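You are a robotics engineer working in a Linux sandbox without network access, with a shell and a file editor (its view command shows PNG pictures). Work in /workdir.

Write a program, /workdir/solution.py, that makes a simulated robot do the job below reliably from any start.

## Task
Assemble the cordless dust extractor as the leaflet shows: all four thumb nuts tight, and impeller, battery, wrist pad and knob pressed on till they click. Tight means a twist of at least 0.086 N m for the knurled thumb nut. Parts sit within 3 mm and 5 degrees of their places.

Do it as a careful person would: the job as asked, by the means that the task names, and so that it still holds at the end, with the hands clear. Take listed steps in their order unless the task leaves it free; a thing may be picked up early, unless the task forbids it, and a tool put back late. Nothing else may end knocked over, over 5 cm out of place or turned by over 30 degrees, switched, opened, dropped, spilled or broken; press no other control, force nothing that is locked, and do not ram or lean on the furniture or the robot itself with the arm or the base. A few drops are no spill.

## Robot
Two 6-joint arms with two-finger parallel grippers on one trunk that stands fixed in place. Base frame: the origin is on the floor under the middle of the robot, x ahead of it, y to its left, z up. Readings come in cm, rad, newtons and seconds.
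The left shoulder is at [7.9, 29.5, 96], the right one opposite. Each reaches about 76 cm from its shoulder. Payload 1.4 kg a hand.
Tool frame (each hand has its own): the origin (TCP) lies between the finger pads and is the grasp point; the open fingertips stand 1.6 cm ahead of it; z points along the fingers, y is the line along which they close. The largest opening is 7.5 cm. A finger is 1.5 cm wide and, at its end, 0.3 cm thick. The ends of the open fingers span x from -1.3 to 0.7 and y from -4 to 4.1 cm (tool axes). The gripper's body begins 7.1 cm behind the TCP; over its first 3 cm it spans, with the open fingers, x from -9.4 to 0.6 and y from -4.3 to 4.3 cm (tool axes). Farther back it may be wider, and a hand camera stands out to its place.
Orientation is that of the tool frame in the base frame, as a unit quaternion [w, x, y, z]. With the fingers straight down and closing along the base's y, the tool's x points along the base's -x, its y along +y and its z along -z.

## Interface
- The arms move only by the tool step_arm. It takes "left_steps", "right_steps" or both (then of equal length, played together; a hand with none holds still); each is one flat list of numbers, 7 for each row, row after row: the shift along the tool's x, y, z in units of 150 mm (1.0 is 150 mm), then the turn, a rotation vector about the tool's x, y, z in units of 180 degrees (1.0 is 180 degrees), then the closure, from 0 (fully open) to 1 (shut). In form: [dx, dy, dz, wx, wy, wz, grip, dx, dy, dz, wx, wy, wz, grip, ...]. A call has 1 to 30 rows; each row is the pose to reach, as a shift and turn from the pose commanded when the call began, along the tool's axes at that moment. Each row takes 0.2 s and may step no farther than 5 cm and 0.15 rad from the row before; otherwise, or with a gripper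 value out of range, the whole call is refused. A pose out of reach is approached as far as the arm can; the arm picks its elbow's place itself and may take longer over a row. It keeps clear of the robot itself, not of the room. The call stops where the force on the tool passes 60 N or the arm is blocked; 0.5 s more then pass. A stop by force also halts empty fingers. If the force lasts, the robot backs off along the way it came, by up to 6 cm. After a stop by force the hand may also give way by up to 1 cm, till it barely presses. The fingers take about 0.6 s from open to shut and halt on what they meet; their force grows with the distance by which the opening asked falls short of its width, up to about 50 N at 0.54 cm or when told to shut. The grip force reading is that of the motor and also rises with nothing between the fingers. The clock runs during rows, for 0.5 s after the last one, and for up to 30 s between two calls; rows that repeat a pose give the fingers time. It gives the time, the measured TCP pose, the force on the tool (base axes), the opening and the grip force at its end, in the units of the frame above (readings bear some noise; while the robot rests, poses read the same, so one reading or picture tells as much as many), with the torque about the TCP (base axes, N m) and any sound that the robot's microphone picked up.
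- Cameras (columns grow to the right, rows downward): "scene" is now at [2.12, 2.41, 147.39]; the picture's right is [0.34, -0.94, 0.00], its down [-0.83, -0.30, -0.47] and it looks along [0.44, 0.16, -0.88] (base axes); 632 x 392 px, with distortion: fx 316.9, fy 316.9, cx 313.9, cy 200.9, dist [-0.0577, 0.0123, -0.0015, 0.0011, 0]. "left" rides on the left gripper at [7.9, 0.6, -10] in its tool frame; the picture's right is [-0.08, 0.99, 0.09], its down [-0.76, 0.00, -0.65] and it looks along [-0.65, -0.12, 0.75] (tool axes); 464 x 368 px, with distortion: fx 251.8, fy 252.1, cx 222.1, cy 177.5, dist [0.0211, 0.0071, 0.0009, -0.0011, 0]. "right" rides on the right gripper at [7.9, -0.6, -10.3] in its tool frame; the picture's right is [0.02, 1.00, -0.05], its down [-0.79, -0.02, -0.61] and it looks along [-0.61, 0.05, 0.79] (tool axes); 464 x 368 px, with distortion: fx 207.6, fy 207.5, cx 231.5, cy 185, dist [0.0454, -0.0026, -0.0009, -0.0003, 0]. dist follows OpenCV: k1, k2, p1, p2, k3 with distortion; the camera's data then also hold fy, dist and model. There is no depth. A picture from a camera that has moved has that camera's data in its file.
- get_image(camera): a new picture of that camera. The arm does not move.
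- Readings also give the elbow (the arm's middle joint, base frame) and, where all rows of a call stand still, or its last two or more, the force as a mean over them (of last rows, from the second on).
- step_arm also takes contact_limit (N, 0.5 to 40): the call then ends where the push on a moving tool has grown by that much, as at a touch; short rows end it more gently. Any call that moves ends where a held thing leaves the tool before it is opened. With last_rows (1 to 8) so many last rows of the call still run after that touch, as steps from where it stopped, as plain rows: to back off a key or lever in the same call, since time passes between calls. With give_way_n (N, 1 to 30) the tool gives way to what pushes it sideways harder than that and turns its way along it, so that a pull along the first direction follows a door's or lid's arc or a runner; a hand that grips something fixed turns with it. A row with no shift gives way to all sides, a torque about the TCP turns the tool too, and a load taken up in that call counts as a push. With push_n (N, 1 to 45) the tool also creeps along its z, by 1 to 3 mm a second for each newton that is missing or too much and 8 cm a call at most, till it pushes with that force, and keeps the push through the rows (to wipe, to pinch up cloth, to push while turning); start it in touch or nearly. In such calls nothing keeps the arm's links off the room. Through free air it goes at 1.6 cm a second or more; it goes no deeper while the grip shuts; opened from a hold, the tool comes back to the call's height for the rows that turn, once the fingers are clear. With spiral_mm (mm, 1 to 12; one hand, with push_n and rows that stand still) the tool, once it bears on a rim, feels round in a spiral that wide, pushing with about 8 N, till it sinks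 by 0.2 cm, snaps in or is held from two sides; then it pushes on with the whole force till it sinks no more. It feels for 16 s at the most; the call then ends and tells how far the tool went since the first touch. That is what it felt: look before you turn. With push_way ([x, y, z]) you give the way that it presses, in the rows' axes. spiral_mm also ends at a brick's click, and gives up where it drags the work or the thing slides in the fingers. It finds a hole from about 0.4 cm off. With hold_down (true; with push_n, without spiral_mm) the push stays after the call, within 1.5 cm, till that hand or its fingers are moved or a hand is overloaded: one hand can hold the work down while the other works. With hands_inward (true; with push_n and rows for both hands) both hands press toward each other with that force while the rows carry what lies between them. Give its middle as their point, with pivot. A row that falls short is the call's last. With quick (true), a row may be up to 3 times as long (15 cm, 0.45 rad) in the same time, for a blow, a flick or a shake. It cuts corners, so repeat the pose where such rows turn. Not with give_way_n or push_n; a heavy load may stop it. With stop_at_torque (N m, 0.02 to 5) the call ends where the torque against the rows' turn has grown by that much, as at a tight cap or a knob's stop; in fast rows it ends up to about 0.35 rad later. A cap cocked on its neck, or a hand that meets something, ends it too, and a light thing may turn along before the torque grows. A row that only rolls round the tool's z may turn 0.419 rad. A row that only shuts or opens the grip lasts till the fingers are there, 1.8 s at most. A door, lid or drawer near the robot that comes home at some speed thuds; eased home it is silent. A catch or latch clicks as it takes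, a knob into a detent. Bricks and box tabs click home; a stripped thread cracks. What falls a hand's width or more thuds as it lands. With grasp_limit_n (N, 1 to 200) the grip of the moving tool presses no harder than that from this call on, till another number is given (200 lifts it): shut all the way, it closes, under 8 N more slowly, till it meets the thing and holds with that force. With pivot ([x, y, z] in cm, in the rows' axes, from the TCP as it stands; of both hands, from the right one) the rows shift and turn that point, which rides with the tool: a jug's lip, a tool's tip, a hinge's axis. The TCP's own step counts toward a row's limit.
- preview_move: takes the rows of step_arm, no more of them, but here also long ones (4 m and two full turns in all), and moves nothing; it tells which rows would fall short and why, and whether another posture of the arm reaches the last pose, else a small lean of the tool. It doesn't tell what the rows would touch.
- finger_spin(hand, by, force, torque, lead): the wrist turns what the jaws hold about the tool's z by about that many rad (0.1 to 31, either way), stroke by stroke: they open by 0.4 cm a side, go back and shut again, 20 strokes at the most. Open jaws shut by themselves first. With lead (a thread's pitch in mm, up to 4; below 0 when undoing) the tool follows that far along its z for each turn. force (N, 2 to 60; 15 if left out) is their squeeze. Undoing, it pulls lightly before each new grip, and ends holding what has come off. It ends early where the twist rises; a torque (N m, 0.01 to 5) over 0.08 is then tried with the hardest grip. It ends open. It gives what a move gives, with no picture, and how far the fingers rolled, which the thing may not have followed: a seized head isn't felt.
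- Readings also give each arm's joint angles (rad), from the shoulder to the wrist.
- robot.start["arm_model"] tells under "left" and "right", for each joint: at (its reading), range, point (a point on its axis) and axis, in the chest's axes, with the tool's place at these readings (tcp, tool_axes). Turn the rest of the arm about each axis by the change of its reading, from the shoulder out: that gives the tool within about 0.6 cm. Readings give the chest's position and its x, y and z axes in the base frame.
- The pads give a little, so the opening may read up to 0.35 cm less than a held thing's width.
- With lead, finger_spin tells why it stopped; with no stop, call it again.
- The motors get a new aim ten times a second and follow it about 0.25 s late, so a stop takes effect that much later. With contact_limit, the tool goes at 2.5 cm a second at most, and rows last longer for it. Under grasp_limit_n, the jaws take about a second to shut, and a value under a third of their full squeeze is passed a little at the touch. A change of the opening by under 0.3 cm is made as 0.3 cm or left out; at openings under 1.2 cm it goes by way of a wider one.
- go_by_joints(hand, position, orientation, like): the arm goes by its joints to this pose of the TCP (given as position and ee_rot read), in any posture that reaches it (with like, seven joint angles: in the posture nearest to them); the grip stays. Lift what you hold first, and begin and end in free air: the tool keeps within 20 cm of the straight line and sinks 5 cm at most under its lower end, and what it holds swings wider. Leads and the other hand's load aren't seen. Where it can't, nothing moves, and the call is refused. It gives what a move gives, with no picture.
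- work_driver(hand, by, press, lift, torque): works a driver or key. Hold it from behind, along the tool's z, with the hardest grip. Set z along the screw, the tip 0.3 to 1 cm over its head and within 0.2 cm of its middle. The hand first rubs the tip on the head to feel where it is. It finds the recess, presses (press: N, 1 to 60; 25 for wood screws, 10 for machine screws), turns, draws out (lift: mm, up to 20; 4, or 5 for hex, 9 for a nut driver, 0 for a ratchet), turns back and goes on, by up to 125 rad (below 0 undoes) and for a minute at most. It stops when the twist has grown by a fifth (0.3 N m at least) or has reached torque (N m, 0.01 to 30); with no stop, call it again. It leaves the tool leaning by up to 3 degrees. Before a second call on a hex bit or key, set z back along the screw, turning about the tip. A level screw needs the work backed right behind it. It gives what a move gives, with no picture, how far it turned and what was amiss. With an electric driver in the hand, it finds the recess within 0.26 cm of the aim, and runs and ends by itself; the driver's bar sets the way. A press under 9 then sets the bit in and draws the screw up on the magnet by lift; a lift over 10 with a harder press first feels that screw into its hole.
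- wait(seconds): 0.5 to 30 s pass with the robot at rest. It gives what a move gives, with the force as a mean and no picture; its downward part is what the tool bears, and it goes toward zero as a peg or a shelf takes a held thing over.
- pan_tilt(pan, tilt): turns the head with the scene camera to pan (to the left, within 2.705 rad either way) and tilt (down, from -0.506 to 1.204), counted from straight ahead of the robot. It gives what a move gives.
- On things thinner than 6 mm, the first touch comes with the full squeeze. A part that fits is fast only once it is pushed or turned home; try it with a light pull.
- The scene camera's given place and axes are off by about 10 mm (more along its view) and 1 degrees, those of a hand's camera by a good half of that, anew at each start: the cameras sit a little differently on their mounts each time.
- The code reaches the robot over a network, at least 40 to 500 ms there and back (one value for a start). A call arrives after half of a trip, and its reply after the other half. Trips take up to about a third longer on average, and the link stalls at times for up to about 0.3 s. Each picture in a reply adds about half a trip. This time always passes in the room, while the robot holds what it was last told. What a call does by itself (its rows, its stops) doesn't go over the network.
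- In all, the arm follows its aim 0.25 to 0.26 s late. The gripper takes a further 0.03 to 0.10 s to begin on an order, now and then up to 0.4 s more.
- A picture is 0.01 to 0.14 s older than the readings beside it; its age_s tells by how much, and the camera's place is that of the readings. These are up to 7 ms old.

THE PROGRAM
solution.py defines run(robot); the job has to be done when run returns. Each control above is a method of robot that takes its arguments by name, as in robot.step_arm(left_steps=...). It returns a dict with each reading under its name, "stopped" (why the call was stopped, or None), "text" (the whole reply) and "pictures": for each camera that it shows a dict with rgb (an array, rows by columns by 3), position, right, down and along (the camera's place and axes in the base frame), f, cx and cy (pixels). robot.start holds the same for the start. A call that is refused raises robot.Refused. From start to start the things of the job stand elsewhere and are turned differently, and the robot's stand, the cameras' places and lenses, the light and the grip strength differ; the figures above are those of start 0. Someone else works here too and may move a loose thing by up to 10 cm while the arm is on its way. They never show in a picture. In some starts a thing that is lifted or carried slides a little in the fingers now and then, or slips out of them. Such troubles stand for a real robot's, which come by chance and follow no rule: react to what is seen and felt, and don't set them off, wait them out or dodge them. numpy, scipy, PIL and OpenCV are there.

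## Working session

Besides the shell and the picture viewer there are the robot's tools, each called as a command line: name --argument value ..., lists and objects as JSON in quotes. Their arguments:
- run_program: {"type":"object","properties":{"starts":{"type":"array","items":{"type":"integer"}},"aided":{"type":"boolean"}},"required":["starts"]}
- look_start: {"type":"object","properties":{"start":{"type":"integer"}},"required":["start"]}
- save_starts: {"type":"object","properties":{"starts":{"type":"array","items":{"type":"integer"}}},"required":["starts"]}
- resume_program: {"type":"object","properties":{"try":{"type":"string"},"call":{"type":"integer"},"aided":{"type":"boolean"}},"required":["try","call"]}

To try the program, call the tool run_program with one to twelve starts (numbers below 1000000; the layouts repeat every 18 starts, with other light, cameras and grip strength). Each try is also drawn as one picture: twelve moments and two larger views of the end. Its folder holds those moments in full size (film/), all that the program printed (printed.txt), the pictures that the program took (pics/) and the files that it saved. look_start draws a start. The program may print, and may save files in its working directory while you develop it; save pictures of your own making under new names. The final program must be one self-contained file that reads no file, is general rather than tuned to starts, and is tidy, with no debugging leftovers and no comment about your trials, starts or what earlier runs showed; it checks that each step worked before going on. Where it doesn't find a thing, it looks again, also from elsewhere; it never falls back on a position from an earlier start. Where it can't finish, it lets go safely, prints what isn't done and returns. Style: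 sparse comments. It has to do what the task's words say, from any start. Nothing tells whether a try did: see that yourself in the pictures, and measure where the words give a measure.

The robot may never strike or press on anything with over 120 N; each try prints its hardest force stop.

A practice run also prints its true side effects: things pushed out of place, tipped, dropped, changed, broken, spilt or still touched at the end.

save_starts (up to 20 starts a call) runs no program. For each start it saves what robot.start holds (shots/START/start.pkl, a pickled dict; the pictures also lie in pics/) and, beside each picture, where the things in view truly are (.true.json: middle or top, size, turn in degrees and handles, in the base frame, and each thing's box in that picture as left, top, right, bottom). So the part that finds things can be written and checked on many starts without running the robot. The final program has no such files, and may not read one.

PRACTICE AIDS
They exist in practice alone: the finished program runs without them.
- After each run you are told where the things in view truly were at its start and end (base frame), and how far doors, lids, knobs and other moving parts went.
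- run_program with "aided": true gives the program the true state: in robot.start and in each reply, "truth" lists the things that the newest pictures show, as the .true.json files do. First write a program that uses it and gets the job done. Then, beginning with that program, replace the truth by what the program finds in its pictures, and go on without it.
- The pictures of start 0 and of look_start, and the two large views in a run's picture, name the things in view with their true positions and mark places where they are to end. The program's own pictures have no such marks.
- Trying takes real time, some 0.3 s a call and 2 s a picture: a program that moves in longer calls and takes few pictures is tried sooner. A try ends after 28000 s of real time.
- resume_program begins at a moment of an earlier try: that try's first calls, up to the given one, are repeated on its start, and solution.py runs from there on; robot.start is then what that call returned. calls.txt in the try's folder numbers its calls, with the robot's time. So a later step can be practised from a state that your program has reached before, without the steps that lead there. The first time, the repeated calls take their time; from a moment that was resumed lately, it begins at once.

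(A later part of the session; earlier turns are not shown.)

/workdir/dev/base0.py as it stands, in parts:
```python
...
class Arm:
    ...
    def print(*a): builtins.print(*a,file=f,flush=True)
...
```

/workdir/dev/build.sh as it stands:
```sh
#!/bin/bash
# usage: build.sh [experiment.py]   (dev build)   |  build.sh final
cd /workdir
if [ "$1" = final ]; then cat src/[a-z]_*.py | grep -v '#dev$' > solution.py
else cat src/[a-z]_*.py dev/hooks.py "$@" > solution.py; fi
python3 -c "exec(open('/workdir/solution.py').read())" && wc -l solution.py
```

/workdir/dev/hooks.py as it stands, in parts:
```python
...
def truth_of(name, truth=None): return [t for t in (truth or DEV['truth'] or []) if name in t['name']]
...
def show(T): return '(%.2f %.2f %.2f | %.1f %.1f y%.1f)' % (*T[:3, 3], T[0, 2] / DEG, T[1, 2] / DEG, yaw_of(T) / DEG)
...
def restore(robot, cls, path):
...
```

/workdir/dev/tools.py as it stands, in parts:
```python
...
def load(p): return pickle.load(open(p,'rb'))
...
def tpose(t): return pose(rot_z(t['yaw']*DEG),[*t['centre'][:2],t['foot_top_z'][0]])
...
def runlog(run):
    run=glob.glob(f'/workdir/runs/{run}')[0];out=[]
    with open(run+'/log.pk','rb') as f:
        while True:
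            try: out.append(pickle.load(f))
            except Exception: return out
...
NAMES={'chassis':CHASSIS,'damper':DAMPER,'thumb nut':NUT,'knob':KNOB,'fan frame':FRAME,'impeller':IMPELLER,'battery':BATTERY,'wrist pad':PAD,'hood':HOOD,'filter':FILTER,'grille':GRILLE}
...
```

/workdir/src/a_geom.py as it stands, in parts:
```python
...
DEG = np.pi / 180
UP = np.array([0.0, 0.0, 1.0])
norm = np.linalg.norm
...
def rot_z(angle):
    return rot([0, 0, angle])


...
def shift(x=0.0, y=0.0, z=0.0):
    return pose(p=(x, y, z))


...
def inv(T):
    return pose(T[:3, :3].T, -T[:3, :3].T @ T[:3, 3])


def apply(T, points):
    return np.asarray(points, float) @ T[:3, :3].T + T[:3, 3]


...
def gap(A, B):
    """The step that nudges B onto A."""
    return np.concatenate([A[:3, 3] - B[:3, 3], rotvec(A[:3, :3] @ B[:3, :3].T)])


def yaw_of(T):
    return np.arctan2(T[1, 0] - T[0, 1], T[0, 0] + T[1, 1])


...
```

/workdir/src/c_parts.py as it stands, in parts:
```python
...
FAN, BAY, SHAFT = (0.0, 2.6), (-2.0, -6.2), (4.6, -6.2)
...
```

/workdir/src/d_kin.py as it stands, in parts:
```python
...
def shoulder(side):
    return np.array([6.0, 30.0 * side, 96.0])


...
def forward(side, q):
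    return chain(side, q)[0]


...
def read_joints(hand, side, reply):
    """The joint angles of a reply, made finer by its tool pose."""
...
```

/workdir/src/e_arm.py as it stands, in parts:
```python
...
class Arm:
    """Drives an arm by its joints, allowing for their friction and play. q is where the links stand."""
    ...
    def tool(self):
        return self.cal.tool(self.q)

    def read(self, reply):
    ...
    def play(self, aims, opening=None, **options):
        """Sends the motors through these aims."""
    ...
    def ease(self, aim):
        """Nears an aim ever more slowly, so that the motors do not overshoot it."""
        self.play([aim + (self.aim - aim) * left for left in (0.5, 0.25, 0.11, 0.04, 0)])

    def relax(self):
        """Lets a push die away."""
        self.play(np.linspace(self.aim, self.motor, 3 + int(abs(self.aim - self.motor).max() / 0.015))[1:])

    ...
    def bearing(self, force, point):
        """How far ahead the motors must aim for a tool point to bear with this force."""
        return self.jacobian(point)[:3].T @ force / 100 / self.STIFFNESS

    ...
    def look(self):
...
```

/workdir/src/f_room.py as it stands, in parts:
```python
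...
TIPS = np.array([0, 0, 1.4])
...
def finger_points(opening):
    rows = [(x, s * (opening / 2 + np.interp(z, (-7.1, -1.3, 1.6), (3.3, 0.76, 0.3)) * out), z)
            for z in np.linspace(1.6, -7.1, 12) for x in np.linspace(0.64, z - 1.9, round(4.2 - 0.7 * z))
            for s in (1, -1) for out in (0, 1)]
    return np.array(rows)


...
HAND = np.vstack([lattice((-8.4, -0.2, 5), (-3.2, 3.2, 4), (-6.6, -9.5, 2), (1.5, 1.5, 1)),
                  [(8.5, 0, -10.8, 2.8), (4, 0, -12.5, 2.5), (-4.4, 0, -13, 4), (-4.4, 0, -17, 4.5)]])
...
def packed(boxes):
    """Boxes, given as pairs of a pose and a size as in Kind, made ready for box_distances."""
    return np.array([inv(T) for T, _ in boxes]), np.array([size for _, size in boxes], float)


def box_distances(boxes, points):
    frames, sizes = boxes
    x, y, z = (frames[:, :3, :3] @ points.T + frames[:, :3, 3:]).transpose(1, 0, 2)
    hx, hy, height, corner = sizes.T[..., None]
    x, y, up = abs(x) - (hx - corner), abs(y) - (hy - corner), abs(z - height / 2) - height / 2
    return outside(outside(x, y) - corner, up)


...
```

```bash
cd /workdir && cat > /tmp/sh4.py <<'E'
exec(open('/workdir/dev/tools.py').read())
box=packed([(shift(z=78.9),(16.4,58,6.9,0))])
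for d in sorted(glob.glob('/workdir/runs/01[5-9]_start*')+glob.glob('/workdir/runs/02*_start*')):
    try:
        L=runlog(d.split('/')[-1]); S=[e for e in L if e['kind']=='view' and e['hand']=='scene'][0]
        c=[t for t in S['truth'] if 'chassis' in t['name']][0]; F=[e for e in L if e['kind']=='fit' and e['name']=='chassis'][0]
    except Exception: continue
    off=F['T'][:3,3]-tpose(c)[:3,3]; o=[]
    for e in L:
        if e['kind']=='reply' and e['tool'][0,3]<32:
            T=shift(*-off)@e['tool']; w=e['r'][e['hand']+'_grip_width']
            f=box_distances(box,apply(T,finger_points(round(w,1))))[0]; h=(box_distances(box,apply(T,HAND[:,:3]))[0]-HAND[:,3])
            if min(f.min(),h.min())<.3: o.append('%d:f%.1f h%.1f(%d) lag%.0f%s'%(e['clock'],f.min(),h.min(),h.argmin(),abs((e['aim']-e['motor'])/Arm.DRAG).max()*10,'STOP' if e['r']['stopped'] else ''))
    if o: print(d[-11:],len(o),*o[:8])
E
python3 /tmp/sh4.py
```

```text
018_start11 6 1228:f2.7 h0.0(40) lag19 1229:f3.0 h0.2(40) lag12 1243:f3.3 h0.2(40) lag27 1244:f3.3 h0.2(40) lag28 1246:f3.3 h0.2(40) lag28 1248:f3.3 h0.3(40) lag28
/019_start1 4 328:f11.2 h0.2(40) lag16 332:f11.6 h0.3(40) lag5 333:f11.2 h-0.1(40) lag6 336:f11.2 h-0.1(40) lag0
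019_start13 24 126:f-0.7 h-0.7(38) lag12 128:f-0.4 h-0.4(22) lag15 130:f-0.4 h-0.5(14) lag8 132:f-0.5 h-0.6(6) lag12 134:f0.2 h-0.6(6) lag1 136:f0.3 h-0.5(30) lag15 158:f-0.1 h-1.1(38) lag13 159:f-0.0 h-1.1(38) lag15
/019_start9 16 330:f8.0 h0.2(40) lag13 343:f8.6 h0.2(40) lag4 345:f8.6 h0.2(40) lag14 347:f8.6 h0.2(40) lag8 349:f8.3 h-0.1(40) lag9 351:f8.8 h-0.0(40) lag5 353:f9.0 h0.3(40) lag12 895:f-0.1 h0.8(32) lag44
022_start41 8 103:f7.2 h-0.7(40) lag11 105:f7.0 h-1.0(40) lag6 107:f7.3 h-1.0(40) lag2 261:f9.0 h-0.1(40) lag6 263:f9.2 h-0.1(40) lag10 265:f9.1 h-0.1(40) lag5 266:f8.9 h-0.4(40) lag10 268:f8.8 h-0.4(40) lag2
022_start44 8 189:f0.1 h1.6(32) lag13 191:f-0.7 h1.1(0) lag42 192:f-0.6 h1.2(0) lag2 193:f-0.9 h1.2(0) lag4 208:f0.0 h1.5(38) lag9 210:f-0.4 h1.2(39) lag11 213:f-0.7 h0.8(39) lag4 215:f0.0 h0.8(39) lag2
022_start48 9 101:f-0.5 h-0.1(32) lag36STOP 102:f-0.5 h-0.1(32) lag2 103:f-0.5 h0.3(32) lag7 121:f-0.0 h0.6(38) lag56 122:f-0.0 h0.6(38) lag1 124:f-0.4 h0.6(38) lag2 125:f-0.4 h0.6(38) lag0 127:f-0.5 h0.8(38) lag7
023_start40 2 119:f0.8 h0.3(40) lag4 121:f1.5 h0.3(40) lag0
023_start45 3 123:f0.3 h-1.5(40) lag12 125:f0.1 h-1.7(40) lag4 127:f0.7 h-1.7(40) lag1
```

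```bash
cd /workdir && cat > dev/clicks <<'E'
#!/usr/bin/env python3
import glob,re,sys
res={}
for f in sorted(glob.glob('/workdir/runs/0*_start*/out.txt')):
    run=f.split('/')[-2]
    if int(run[:3])<int(sys.argv[1]): continue
    k=None;last='0';got=False;tips='';pitch=''
    for l in open(f):
        w=l.split()
        if len(w)<3: continue
        if w[1] in('STEP','FINAL','FAILED'):
            if k in('5','10','11','12'): res.setdefault(k,[]).append((int(run.split('start')[1]),run[1:3],tips+last+('' if got else 'X')+'/'+pitch))
            k=w[2] if w[1]=='STEP' else None;last='0';got=False;tips='';t=None
        if w[1]=='PICK': pitch='%d'%round(float(w[w.index('pitch')+1])) if 'pitch' in w else ''
        if 'snap' in l and not got: got=True;t=w[0]
        if w[1]=='press' and (not got or w[0]==t):
            if w[2]=='10': tips+='t'
            m=re.findall(r'\[(.*?)\]',l); last='%d'%float(m[0].split(',')[2]) if m else w[2]
for k,v in res.items(): print(k,' '.join('%d@%s:%s'%x for x in sorted(v)))
E
chmod +x dev/clicks; dev/clicks 12
```

```text
5 1@19:t26/15 3@19:10/20 6@18:0/10 9@19:31/15 11@18:6/10 11@19:12/15 13@19:16/10 15@19:16/20 16@19:14/19
10 1@19:15/35 3@19:20/24 6@18:22/20 11@18:32/20 13@19:11/13 16@19:21/35 36@22:28/5 36@23:21/5 37@23:31/29 39@22:30/30 39@23:27/35 40@23:25/0 41@22:32/29 42@22:20/30 43@22:26/30 44@22:27/25 45@23:31/5 46@22:26/15 46@23:31/30 48@22:0X/12 48@23:0X/10 50@22:10/10 52@22:25/20 52@23:26/20
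11 1@19:0/45 3@19:tt33/0 6@18:0X/25 11@18:0/16 13@19:27/25 16@19:0/35 36@22:35/20 36@23:32/23 37@23:6/29 39@22:35/20 39@23:t32/25 40@23:12/15 41@22:27/10 42@22:21/35 43@22:25/30 44@22:8/11 45@23:37/10 46@22:37/25 46@23:37/30 50@22:14/10 52@22:31/36 52@23:22/30
12 1@19:17/15 3@19:tttt32X/15 6@18:0/8 11@18:t48X/10 13@19:0X/25 16@19:20/29 36@22:tttt49X/25 36@23:36/25 37@23:32/5 39@22:ttt29/10 39@23:37/29 40@23:0X/23 41@22:21/5 42@22:22/25 43@22:9/40 44@22:37/10 45@23:36/25 46@22:0/30 46@23:0/30 50@22:37/25 52@23:0/30
```

```bash
cd /workdir && cat > /tmp/kn.py <<'E'
exec(open('/workdir/dev/tools.py').read())
for d in sorted(glob.glob('/workdir/runs/01[89]_start*')+glob.glob('/workdir/runs/02*_start*')):
    L=runlog(d.split('/')[-1]); o=[]; C=None; snap=[]
    for e in L:
        if e['kind']=='reply' and 'knob' in e['tag'] and e['r'].get('heard'): o.append(e['r']['heard']+'@%d'%e['r'][e['hand']+'_wrist_force'][2])
        if e['kind']=='view' and e['truth']:
            c=[t for t in e['truth'] if 'chassis' in t['name']]; k=[t for t in e['truth'] if 'knob' in t['name']]
            if c: C=c[0]
            if k and C:
                T=inv(tpose(C))@tpose(k[0]); 
                if norm(T[:2,3]-SHAFT)<.5 and T[2,3]<1.95:
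                    s='(z%.1f y%.0f t%d)'%(T[2,3],yaw_of(T)/DEG,k[0]['tilt'])
                    if not o or o[-1]!=s: o.append(s)
    if o: print(d[-11:],*o[:9])
print(k or c)
E
python3 /tmp/kn.py
```

```text
018_start11 (z1.7 y81 t0) (z1.7 y69 t0) (z1.7 y70 t0)
/018_start6 (z1.7 y-146 t1) snap@0 (z1.6 y-148 t0) (z1.6 y-150 t0) (z1.6 y-151 t0) (z1.6 y-153 t0) (z1.6 y-157 t0) (z1.9 y176 t1) pop@1
/019_start1 (z1.6 y-158 t1) snap@17 (z1.6 y-157 t0)
019_start16 (z1.7 y-48 t2) snap@20 (z1.6 y-48 t0)
/019_start3 (z1.8 y150 t1) (z1.8 y150 t0) (z1.8 y151 t0) (z1.8 y148 t0) (z1.8 y150 t0)
022_start36 (z1.7 y31 t0) (z1.7 y29 t0)
022_start39 (z1.8 y-145 t0) (z1.7 y-146 t6) (z1.8 y-137 t0) snap@29 (z1.7 y-138 t0)
022_start41 snap@21
022_start42 (z1.7 y137 t1) snap@22 (z1.6 y137 t0)
022_start43 (z1.7 y30 t1) snap@9 (z1.6 y30 t0)
022_start44 snap@37 (z1.6 y-153 t0)
022_start46 snap@3 (z1.6 y75 t0)
022_start50 snap@37 (z1.6 y173 t0)
023_start36 snap@36 (z1.6 y27 t0)
023_start37 snap@1
023_start39 snap@37 (z1.7 y33 t0)
023_start45 (z1.7 y82 t0) (z1.6 y81 t1) snap@36 (z1.6 y81 t1) (z1.6 y81 t0)
023_start46 snap@3 (z1.6 y75 t0)
023_start52 snap@5 (z1.6 y-80 t0)
[{'name': 'speed knob', 'centre': [54.7, 7.0, 77.7], 'size': [2.2, 2.1, 1.5], 'yaw': 4.0, 'tilt': 0, 'foot_top_z': [76.9, 78.4]}]
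```

```bash
cd /workdir && awk '$0 ~ /(39[0-9]|40[0-9]|41[0-2])\.[0-9]/' runs/022_start36/calls.txt | cut -c1-110 | head -20; head -3 runs/022_start36/calls.txt; cat dev/e6.py | head -30
```

```text
210 391.6 s step_arm
211 391.9 s get_image
212 393.5 s step_arm
213 395.3 s step_arm
214 397.2 s step_arm
215 399.0 s step_arm
216 400.9 s step_arm
217 402.7 s step_arm
218 404.6 s step_arm
219 408.4 s step_arm
220 409.9 s step_arm
221 411.5 s step_arm
1 3.1 s step_arm
2 6.5 s step_arm
3 8.1 s pan_tilt
def run(robot):
    H=Job(robot); out=[]
    for arm in H.arms: arm.follow(arm.sweep(arm.q, arm.cal.joints(H.rest(arm.side))))
    arm=H.arms[1]; arm.follow(arm.sweep(arm.q,inverse(-1,grip_pose(np.array([36,-25,90.]),0,0))),2.5)
    o=inv(forward(-1,arm.aim))
    def rows(Ts): return [float(x) for T in Ts for x in (*(o@T)[:3,3]/15,*rotvec((o@T)[:3,:3])/np.pi,.667)]
    def scan(key,Ts):
        Ts=[T for T in Ts if inverse(-1,T,0.02) is not None]
        if len(Ts)<4: return
        try: r=robot.preview_move(right_steps=rows(Ts))
        except robot.Refused as e: r={'text':'REF '+str(e)}
        out.append((*key,Ts,r['text']))
    for y,yaw,p in itertools.product((-29,-10),(-90,-45,-20,0,20,45,70,90,120,150),(-30,-20,-10,0,10,20,35)):
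        scan((y,74.3,yaw,p),[grip_pose(np.array([x,y,74.3]),yaw*DEG,p*DEG) for x in (35,*np.arange(28,13.9,-.5)+(5*(p>5)+3*(yaw>100 and p<5)))])
    for yaw,p in itertools.product((0,45,90),(-15,0,10,20,35)):
        scan((99,0,yaw,p),[grip_pose(np.array([20+p/8,-5,z]),yaw*DEG,p*DEG) for z in (90,*np.arange(84,69.9,-.5))])
    pickle.dump(out,open('prev.pkl','wb'))
```

```bash
cd /workdir && cat > dev/x1.py <<'E'
def resume_arms(H, run, clock):
    f = open('/workdir/runs/' + run + '/log.pk', 'rb')
    while True:
        try: e = pickle.load(f)
        except EOFError: break
        if e['kind'] == 'reply' and e['clock'] <= clock + .5:
            a = H.arms[e['hand'] == 'right']; a.aim, a.motor, a.q = e['aim'], e['motor'], e['q']; H.active = a
def run(robot):
    H = restore(robot, Job, '022_start36/cp_s12'); resume_arms(H, '022_start36', 408.4); arm = H.active; arm.opening = 0
    print(robot.start['clock'], read_joints(arm.hand, arm.side, robot.start) - arm.motor, robot.start['right_grip_width'])
    def st(tag):
        H.look(arm); k = truth_of('knob')
        print(tag, arm.reply['right_wrist_force'], arm.reply['right_grasp_force'], arm.tool[:3, 3], [(t['centre'], t['foot_top_z'], t['yaw'], t['tilt']) for t in k], H.clicked)
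    aim = arm.aim
    for f in (12, 20):
        arm.ease(aim + arm.bearing(-f * UP, TIPS)); st(f)
        for r in (4, 8):
            for k in range(4):
                arm.ease(aim + arm.bearing(rot_z(k * np.pi / 2) @ [r, 0, -f], TIPS)); st((f, r, k))
                if H.clicked: return
E
dev/build.sh dev/x1.py
```

```text
2250 solution.py
```

resume_program --try "022_start36" --call 219 --aided true

```text
start 36: the program ran to its end; ended at 453 s after 38 calls; force stops 0; side effects: extractor knob is still touched; picture: runs/024_start36/film.png
truly, at the start (base frame, cm): extractor chassis middle [50.2, 4.1, 78.0], turned -92.0 degrees; rubber damper middle [50.7, 29.8, 75.5], turned 84.0 degrees; rubber damper middle [31.0, 25.0, 74.6], turned -59.0 degrees; rubber damper middle [43.3, -9.0, 75.5], turned 15.0 degrees; rubber damper middle [34.7, -5.7, 74.6], turned -88.0 degrees; fan frame middle [57.1, 20.5, 76.2], turned -74.0 degrees; extractor hood middle [48.1, 43.1, 79.1], turned 150.0 degrees; pleated filter middle [58.2, -13.2, 76.1], turned 130.0 degrees; top grille middle [59.0, -27.9, 76.0], turned 100.0 degrees; fan impeller middle [47.4, 19.0, 76.6], turned 89.0 degrees; knurled thumb nut middle [34.6, -2.7, 75.0], turned -79.0 degrees; knurled thumb nut middle [48.8, -34.9, 75.6], turned 55.0 degrees; knurled thumb nut middle [43.7, -17.9, 75.6], turned 1.0 degrees; knurled thumb nut middle [44.3, -29.6, 75.6], turned 130.0 degrees; battery pack middle [30.8, 32.4, 75.0], turned 108.0 degrees; wrist pad middle [35.1, -22.6, 76.4], turned 79.0 degrees
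truly, at the end (base frame, cm): extractor chassis middle [46.6, 6.2, 78.0], turned -78.0 degrees; rubber damper middle [50.7, 29.8, 75.5], turned 84.0 degrees; rubber damper middle [31.0, 25.0, 74.6], turned -59.0 degrees; rubber damper middle [43.3, -9.0, 75.5], turned 15.0 degrees; rubber damper middle [34.7, -5.7, 74.6], turned -88.0 degrees; fan frame middle [57.1, 20.5, 76.2], turned -74.0 degrees; extractor hood middle [48.1, 43.1, 79.1], turned 150.0 degrees; pleated filter middle [58.2, -13.2, 76.1], turned 130.0 degrees; fan impeller middle [47.4, 19.0, 76.6], turned 89.0 degrees; knurled thumb nut middle [34.6, -2.7, 75.0], turned -79.0 degrees; knurled thumb nut middle [43.7, -17.9, 75.6], turned 1.0 degrees; wrist pad middle [40.1, 6.8, 78.2], turned 102.0 degrees; speed knob middle [41.4, 0.3, 77.5], turned -50.0 degrees; extractor lesson board middle [50.1, 2.7, 74.8], turned -87.0 degrees; leaflet middle [78.0, 11.4, 87.4], turned -91.0 degrees
408.4 [ 0. -0. -0. -0. -0. -0.] 2.08
12 [0.2, 0.0, 14.3] 49.4 [41.93  0.78 79.07] [([41.5, 0.4, 77.5], [76.7, 78.2], -50.0, 1)] False
(12, 4, 0) [-3.7, -0.6, 13.4] 49.8 [42.02  0.73 79.06] [([41.5, 0.4, 77.5], [76.7, 78.2], -50.0, 1)] False
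(12, 4, 1) [-0.5, -3.3, 13.8] 49.8 [41.9   0.94 79.08] [([41.5, 0.4, 77.5], [76.7, 78.2], -50.0, 1)] False
(12, 4, 2) [2.9, 0.4, 16.0] 49.6 [41.6   0.81 79.02] [([41.4, 0.4, 77.5], [76.7, 78.2], -50.0, 1)] False
(12, 4, 3) [-0.3, 2.8, 16.6] 49.2 [41.73  0.58 78.99] [([41.4, 0.3, 77.5], [76.7, 78.2], -50.0, 1)] False
(12, 8, 0) [-8.0, -0.1, 14.9] 49.3 [42.16  0.61 79.01] [([41.5, 0.3, 77.5], [76.7, 78.2], -50.0, 1)] False
(12, 8, 1) [-2.0, -5.7, 14.2] 49.4 [41.87  1.08 79.07] [([41.5, 0.4, 77.5], [76.7, 78.2], -50.0, 1)] False
(12, 8, 2) [6.4, -0.3, 17.1] 49.2 [41.25  0.8  78.88] [([41.4, 0.4, 77.5], [76.7, 78.2], -50.0, 1)] False
(12, 8, 3) [0.2, 5.9, 16.5] 49.8 [41.67  0.44 78.92] [([41.4, 0.3, 77.5], [76.7, 78.2], -50.0, 1)] False
20 [-1.2, 0.0, 21.5] 49.3 [41.69  0.47 78.81] [([41.4, 0.3, 77.5], [76.7, 78.2], -50.0, 1)] False
(20, 4, 0) [-3.4, -0.4, 21.8] 50.2 [41.96  0.63 78.9 ] [([41.5, 0.3, 77.5], [76.7, 78.2], -50.0, 0)] False
(20, 4, 1) [1.1, -1.6, 21.5] 49.8 [41.8   0.89 78.92] [([41.5, 0.4, 77.5], [76.7, 78.2], -50.0, 1)] False
(20, 4, 2) [1.9, 0.4, 22.7] 50.1 [41.36  0.63 78.71] [([41.4, 0.4, 77.5], [76.7, 78.2], -50.0, 1)] False
(20, 4, 3) [-0.9, 1.3, 24.0] 49.2 [41.47  0.44 78.69] [([41.4, 0.3, 77.5], [76.7, 78.2], -50.0, 0)] False
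(20, 8, 0) [-10.2, -1.2, 22.3] 49.9 [42.05  0.58 78.83] [([41.5, 0.3, 77.5], [76.7, 78.2], -50.0, 0)] False
(20, 8, 1) [-0.4, -5.8, 21.7] 50.1 [41.76  1.08 78.9 ] [([41.5, 0.4, 77.5], [76.7, 78.2], -50.0, 0)] False
(20, 8, 2) [6.3, 0.2, 22.8] 49.9 [41.19  0.75 78.72] [([41.4, 0.4, 77.5], [76.7, 78.2], -50.0, 1)] False
(20, 8, 3) [0.3, 6.9, 22.3] 49.4 [41.5   0.29 78.66] [([41.4, 0.3, 77.5], [76.7, 78.2], -50.0, 0)] False
```

```bash
cd /workdir && python3 - <<'E'
s=open('dev/x1.py').read()
s=s[:s.index('    for f in (12, 20):')]+'''    for f in (15, 28, 33, 36, 39, 42, 45, 48, 51):
        arm.ease(aim + arm.bearing(-f * UP, TIPS)); st(f)
        if H.clicked: return
'''
open('dev/x1.py','w').write(s)
E
dev/build.sh dev/x1.py
```

```text
2247 solution.py
```

resume_program --try "022_start36" --call 219 --aided true

```text
start 36: the program ran to its end; ended at 424 s after 14 calls; force stops 0; side effects: extractor knob is still touched; picture: runs/025_start36/film.png
truly, at the start (base frame, cm): extractor chassis middle [50.2, 4.1, 78.0], turned -92.0 degrees; rubber damper middle [50.7, 29.8, 75.5], turned 84.0 degrees; rubber damper middle [31.0, 25.0, 74.6], turned -59.0 degrees; rubber damper middle [43.3, -9.0, 75.5], turned 15.0 degrees; rubber damper middle [34.7, -5.7, 74.6], turned -88.0 degrees; fan frame middle [57.1, 20.5, 76.2], turned -74.0 degrees; extractor hood middle [48.1, 43.1, 79.1], turned 150.0 degrees; pleated filter middle [58.2, -13.2, 76.1], turned 130.0 degrees; top grille middle [59.0, -27.9, 76.0], turned 100.0 degrees; fan impeller middle [47.4, 19.0, 76.6], turned 89.0 degrees; knurled thumb nut middle [34.6, -2.7, 75.0], turned -79.0 degrees; knurled thumb nut middle [48.8, -34.9, 75.6], turned 55.0 degrees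; knurled thumb nut middle [43.7, -17.9, 75.6], turned 1.0 degrees; knurled thumb nut middle [44.3, -29.6, 75.6], turned 130.0 degrees; battery pack middle [30.8, 32.4, 75.0], turned 108.0 degrees; wrist pad middle [35.1, -22.6, 76.4], turned 79.0 degrees
truly, at the end (base frame, cm): extractor chassis middle [46.6, 6.2, 78.0], turned -78.0 degrees; rubber damper middle [50.7, 29.8, 75.5], turned 84.0 degrees; rubber damper middle [31.0, 25.0, 74.6], turned -59.0 degrees; rubber damper middle [43.3, -9.0, 75.5], turned 15.0 degrees; rubber damper middle [34.7, -5.7, 74.6], turned -88.0 degrees; fan frame middle [57.1, 20.5, 76.2], turned -74.0 degrees; extractor hood middle [48.1, 43.1, 79.1], turned 150.0 degrees; pleated filter middle [58.2, -13.2, 76.1], turned 130.0 degrees; fan impeller middle [47.4, 19.0, 76.6], turned 89.0 degrees; knurled thumb nut middle [34.6, -2.7, 75.0], turned -79.0 degrees; knurled thumb nut middle [43.7, -17.9, 75.6], turned 1.0 degrees; wrist pad middle [40.1, 6.8, 78.2], turned 102.0 degrees; speed knob middle [41.5, 0.4, 77.4], turned -49.0 degrees; extractor lesson board middle [50.1, 2.7, 74.8], turned -87.0 degrees; leaflet middle [78.0, 11.4, 87.4], turned -91.0 degrees
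408.4 [ 0. -0. -0. -0. -0. -0.] 2.08
15 [-2.4, -1.7, 17.0] 49.8 [41.84  0.7  78.99] [([41.5, 0.4, 77.5], [76.7, 78.2], -50.0, 1)] False
28 [1.4, 0.4, 28.5] 50.0 [41.37  0.39 78.17] [([41.5, 0.4, 77.5], [76.7, 78.2], -50.0, 1)] False
33 [2.5, 0.7, 33.0] 50.1 [41.35  0.34 78.1 ] [([41.5, 0.4, 77.4], [76.7, 78.2], -50.0, 1)] False
36 [1.5, 0.9, 34.7] 49.7 [41.32  0.3  78.03] [([41.5, 0.3, 77.4], [76.7, 78.2], -50.0, 1)] False
39 [1.6, 2.6, 37.1] 49.7 [41.3   0.27 77.94] [([41.5, 0.3, 77.4], [76.7, 78.2], -50.0, 1)] False
42 [2.3, 1.9, 39.8] 49.6 [41.27  0.26 77.81] [([41.5, 0.4, 77.4], [76.6, 78.1], -49.0, 1)] True
```

```bash
cd /workdir && python3 - <<'E'
s=open('dev/x1.py').read()
s=s[:s.index('    for f in (15, 28')]+'''    def go(tag, fs):
        aim = arm.motor.copy(); b = arm.bearing(-UP, TIPS); t = arm.reply['clock']
        try: arm.play([aim + f * b for f in fs]); why = ''
        except Trouble as e: why = str(e)[:50]
        print(tag, [round(float(norm(gap(forward(-1, aim + f * b), forward(-1, aim))[:3])), 1) for f in fs], why, arm.reply['right_wrist_force'], round(arm.reply['clock'] - t, 1), H.clicked)
        arm.relax(); arm.relax()
    arm.ease(aim)
    go('jump', [8, 16, 24, 32, 40, 48, 55, 60])
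    go('hold', [8, 16, 24, 32, 40, 48, 55, 60, 60, 60, 60, 60, 60, 60])
    go('back', [8, 16, 24, 32, 40, 48, 55, 60, 60, 60, 55, 48, 40])
    go('slow', [8, 16, 24, 32, 36, 40, 42, 44, 46, 48, 50, 52, 54, 56, 58, 60])
'''
open('dev/x1.py','w').write(s)
E
dev/build.sh dev/x1.py
```

```text
2255 solution.py
```

resume_program --try "022_start36" --call 219

```text
start 36: the program ran to its end; ended at 434 s after 15 calls; force stops 0; side effects: extractor knob is still touched; picture: runs/026_start36/film.png
truly, at the start (base frame, cm): extractor chassis middle [50.2, 4.1, 78.0], turned -92.0 degrees; rubber damper middle [50.7, 29.8, 75.5], turned 84.0 degrees; rubber damper middle [31.0, 25.0, 74.6], turned -59.0 degrees; rubber damper middle [43.3, -9.0, 75.5], turned 15.0 degrees; rubber damper middle [34.7, -5.7, 74.6], turned -88.0 degrees; fan frame middle [57.1, 20.5, 76.2], turned -74.0 degrees; extractor hood middle [48.1, 43.1, 79.1], turned 150.0 degrees; pleated filter middle [58.2, -13.2, 76.1], turned 130.0 degrees; top grille middle [59.0, -27.9, 76.0], turned 100.0 degrees; fan impeller middle [47.4, 19.0, 76.6], turned 89.0 degrees; knurled thumb nut middle [34.6, -2.7, 75.0], turned -79.0 degrees; knurled thumb nut middle [48.8, -34.9, 75.6], turned 55.0 degrees; knurled thumb nut middle [43.7, -17.9, 75.6], turned 1.0 degrees; knurled thumb nut middle [44.3, -29.6, 75.6], turned 130.0 degrees; battery pack middle [30.8, 32.4, 75.0], turned 108.0 degrees; wrist pad middle [35.1, -22.6, 76.4], turned 79.0 degrees
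truly, at the end (base frame, cm): extractor chassis middle [46.5, 6.2, 78.0], turned -78.0 degrees; rubber damper middle [50.7, 29.8, 75.5], turned 84.0 degrees; rubber damper middle [31.0, 25.0, 74.6], turned -59.0 degrees; rubber damper middle [43.3, -9.0, 75.5], turned 15.0 degrees; rubber damper middle [34.7, -5.7, 74.6], turned -88.0 degrees; fan frame middle [57.1, 20.5, 76.2], turned -74.0 degrees; extractor hood middle [48.1, 43.1, 79.1], turned 150.0 degrees; pleated filter middle [58.2, -13.2, 76.1], turned 130.0 degrees; fan impeller middle [47.4, 19.0, 76.6], turned 89.0 degrees; knurled thumb nut middle [34.6, -2.7, 75.0], turned -79.0 degrees; knurled thumb nut middle [43.7, -17.9, 75.6], turned 1.0 degrees; wrist pad middle [40.1, 6.8, 78.2], turned 102.0 degrees; speed knob middle [41.4, 0.4, 77.4], turned -47.0 degrees; extractor lesson board middle [50.1, 2.7, 74.8], turned -87.0 degrees; leaflet middle [78.0, 11.4, 87.4], turned -91.0 degrees
408.4 [ 0. -0. -0. -0. -0. -0.] 2.08
jump [3.8, 7.5, 11.0, 14.5, 17.9, 21.1, 23.8, 25.7] stopped in row 8 (right hand): the arm was blocked [-2.1, -2.3, 6.5] 3.0 True
hold [3.8, 7.5, 11.1, 14.6, 17.9, 21.2, 23.9, 25.8, 25.8, 25.8, 25.8, 25.8, 25.8, 25.8] stopped in row 11 (right hand): the arm was blocke [-1.7, -1.8, 3.9] 2.8 True
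back [3.8, 7.5, 11.2, 14.7, 18.1, 21.3, 24.0, 25.9, 25.9, 25.9, 24.0, 21.3, 18.1] stopped in row 10 (right hand): the arm was blocke [-1.6, -2.1, 4.9] 2.9 True
slow [3.8, 7.5, 11.1, 14.6, 16.3, 18.0, 18.8, 19.7, 20.5, 21.3, 22.1, 22.8, 23.6, 24.4, 25.1, 25.9] stopped in row 16 (right hand): the arm was blocke [0.3, 0.5, 6.0] 4.2 True
```

```bash
cd /workdir && W=110 dev/lg 023_start39 440 458 'held|base|line_up'; W=110 dev/lg 023_start45 410 430 'held|base|line_up'; dev/multi 023 39:$(grep -B1 "TROUBLE the chassis" runs/023_start39/out.txt | head -1 | awk '{print $3-1","$3}') 45:$(grep -B1 "TROUBLE the chassis" runs/023_start45/out.txt | head -1 | awk '{print $3-1","$3}') size=460 cols=2
```

```text
 443.2 line_up [0.4 3.1 0 | -1.7 -1.3 -1.3] height 0.95 elbow 1.15
 445.7 line_up [0.6 0.6 0 | -1.1 -1.1 0.2] height 1.05 elbow 1.15
 457.0 held 79 hood 0.91 284 [0.8 2.9 -0.7 | -1.9 -0.1 0.7]
 457.0 base 79 1.0 17 [-4.3 -4.5 -0.1 | 0 0.0 -3.9]
 412.6 line_up [4.5 2.4 0 | 0.4 -3.0 -0.3] height 2.59 elbow 1.59
 414.8 line_up [-0.6 0.9 0 | -0.2 -0.1 0.4] height 0.89 elbow 1.63
 429.3 held 75 filter 0.95 243 [0.3 -0.1 -0.1 | 0.3 0.2 0.2]
 429.3 base 75 0.83 20 [-0.2 0 0.0 | 0 0.0 -0.0]
```

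View /workdir/v/a.png

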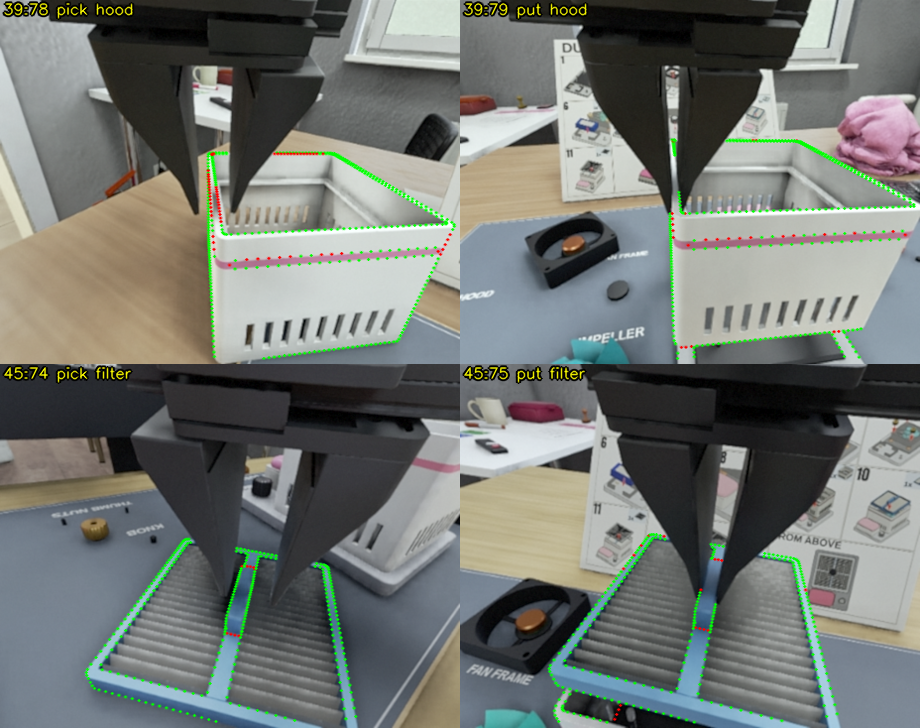

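```bash
cd /workdir && python3 - <<'E'
exec(open('/workdir/dev/tools.py').read())
Ls=load('/workdir/dev/layouts.pkl')
for n in (2,):
    B,tr=Ls[n]; print(show(B))
    for t in tr: print(t['name'],t['centre'],t['yaw'],t['tilt'],apply(inv(B),t['centre']).round(1),[round(float(norm((t['centre']-shoulder(s))[:2])),1) for s in (1,-1)])
for n in range(17):
    B,tr=Ls[n]; print(n,[(t['name'][-4:],int(min(norm((t['centre']-shoulder(s))[:2]) for s in (1,-1)))) for t in tr if min(norm((t['centre']-shoulder(s))[:2]) for s in (1,-1))>55 and any(k in t['name'] for k in NAMES)],end='; ')
im=cv2.imread(glob.glob('/workdir/shots/2/pics/*scene.png')[0]); cv2.imwrite('/workdir/v/a.png',cv2.resize(im[:260,100:600],None,fx=2.2,fy=2.2,interpolation=cv2.INTER_CUBIC))
E
```

```text
(53.66 4.03 74.14 | 0.0 0.0 y37.7)
extractor chassis [52.1, 1.0, 78.3] -45.0 0 [-3.1 -1.4  4.2] [54.5, 55.6]
rubber damper [33.6, 23.8, 75.8] -62.0 0 [-3.8 27.9  1.7] [28.3, 60.5]
rubber damper [34.7, 20.4, 75.8] -115.0 0 [-5.  24.5  1.7] [30.3, 58.0]
rubber damper [37.4, 10.2, 75.8] -63.0 0 [-9.1 14.8  1.7] [37.1, 51.0]
rubber damper [31.5, 6.5, 74.9] 127.0 0 [-16.   15.5   0.8] [34.7, 44.5]
fan frame [52.3, 21.2, 76.6] 6.0 0 [ 9.4 14.4  2.5] [47.1, 69.0]
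extractor hood [41.8, 34.1, 79.5] 33.0 0 [ 9.  31.1  5.4] [36.0, 73.4]
pleated filter [68.0, -5.0, 76.4] 152.0 0 [  5.8 -15.9   2.3] [71.2, 66.9]
top grille [79.3, -16.4, 76.4] 32.0 0 [  7.8 -31.8   2.3] [86.8, 74.6]
fan impeller [45.2, 11.6, 76.9] 77.0 0 [-2.1 11.2  2.8] [43.3, 57.2]
knurled thumb nut [66.4, -30.1, 76.0] -147.0 0 [-10.8 -34.8   1.9] [85.2, 60.4]
knurled thumb nut [71.1, -30.5, 76.0] 43.0 0 [ -7.3 -38.    1.9] [88.9, 65.1]
knurled thumb nut [53.2, -22.5, 75.1] 62.0 0 [-16.6 -20.7   1. ] [70.6, 47.8]
knurled thumb nut [60.9, -30.6, 75.1] -90.0 0 [-15.4 -31.8   1. ] [81.8, 54.9]
battery pack [25.1, 11.7, 75.9] 167.0 8 [-17.9  23.5   1.8] [26.5, 45.9]
wrist pad [63.2, -19.1, 77.1] -5.0 0 [ -6.6 -24.1   3. ] [75.4, 58.2]
0 []; 1 []; 2 [('lter', 66), ('ille', 74), (' nut', 60), (' nut', 65), (' pad', 58)]; 3 [('ssis', 56)]; 4 []; 5 []; 6 []; 7 [('rame', 56)]; 8 [('rame', 55)]; 9 []; 10 [('ssis', 55), ('rame', 57), ('lter', 57), ('ille', 57)]; 11 []; 12 []; 13 []; 14 []; 15 []; 16 [('ssis', 57), ('ille', 56)]; 
```

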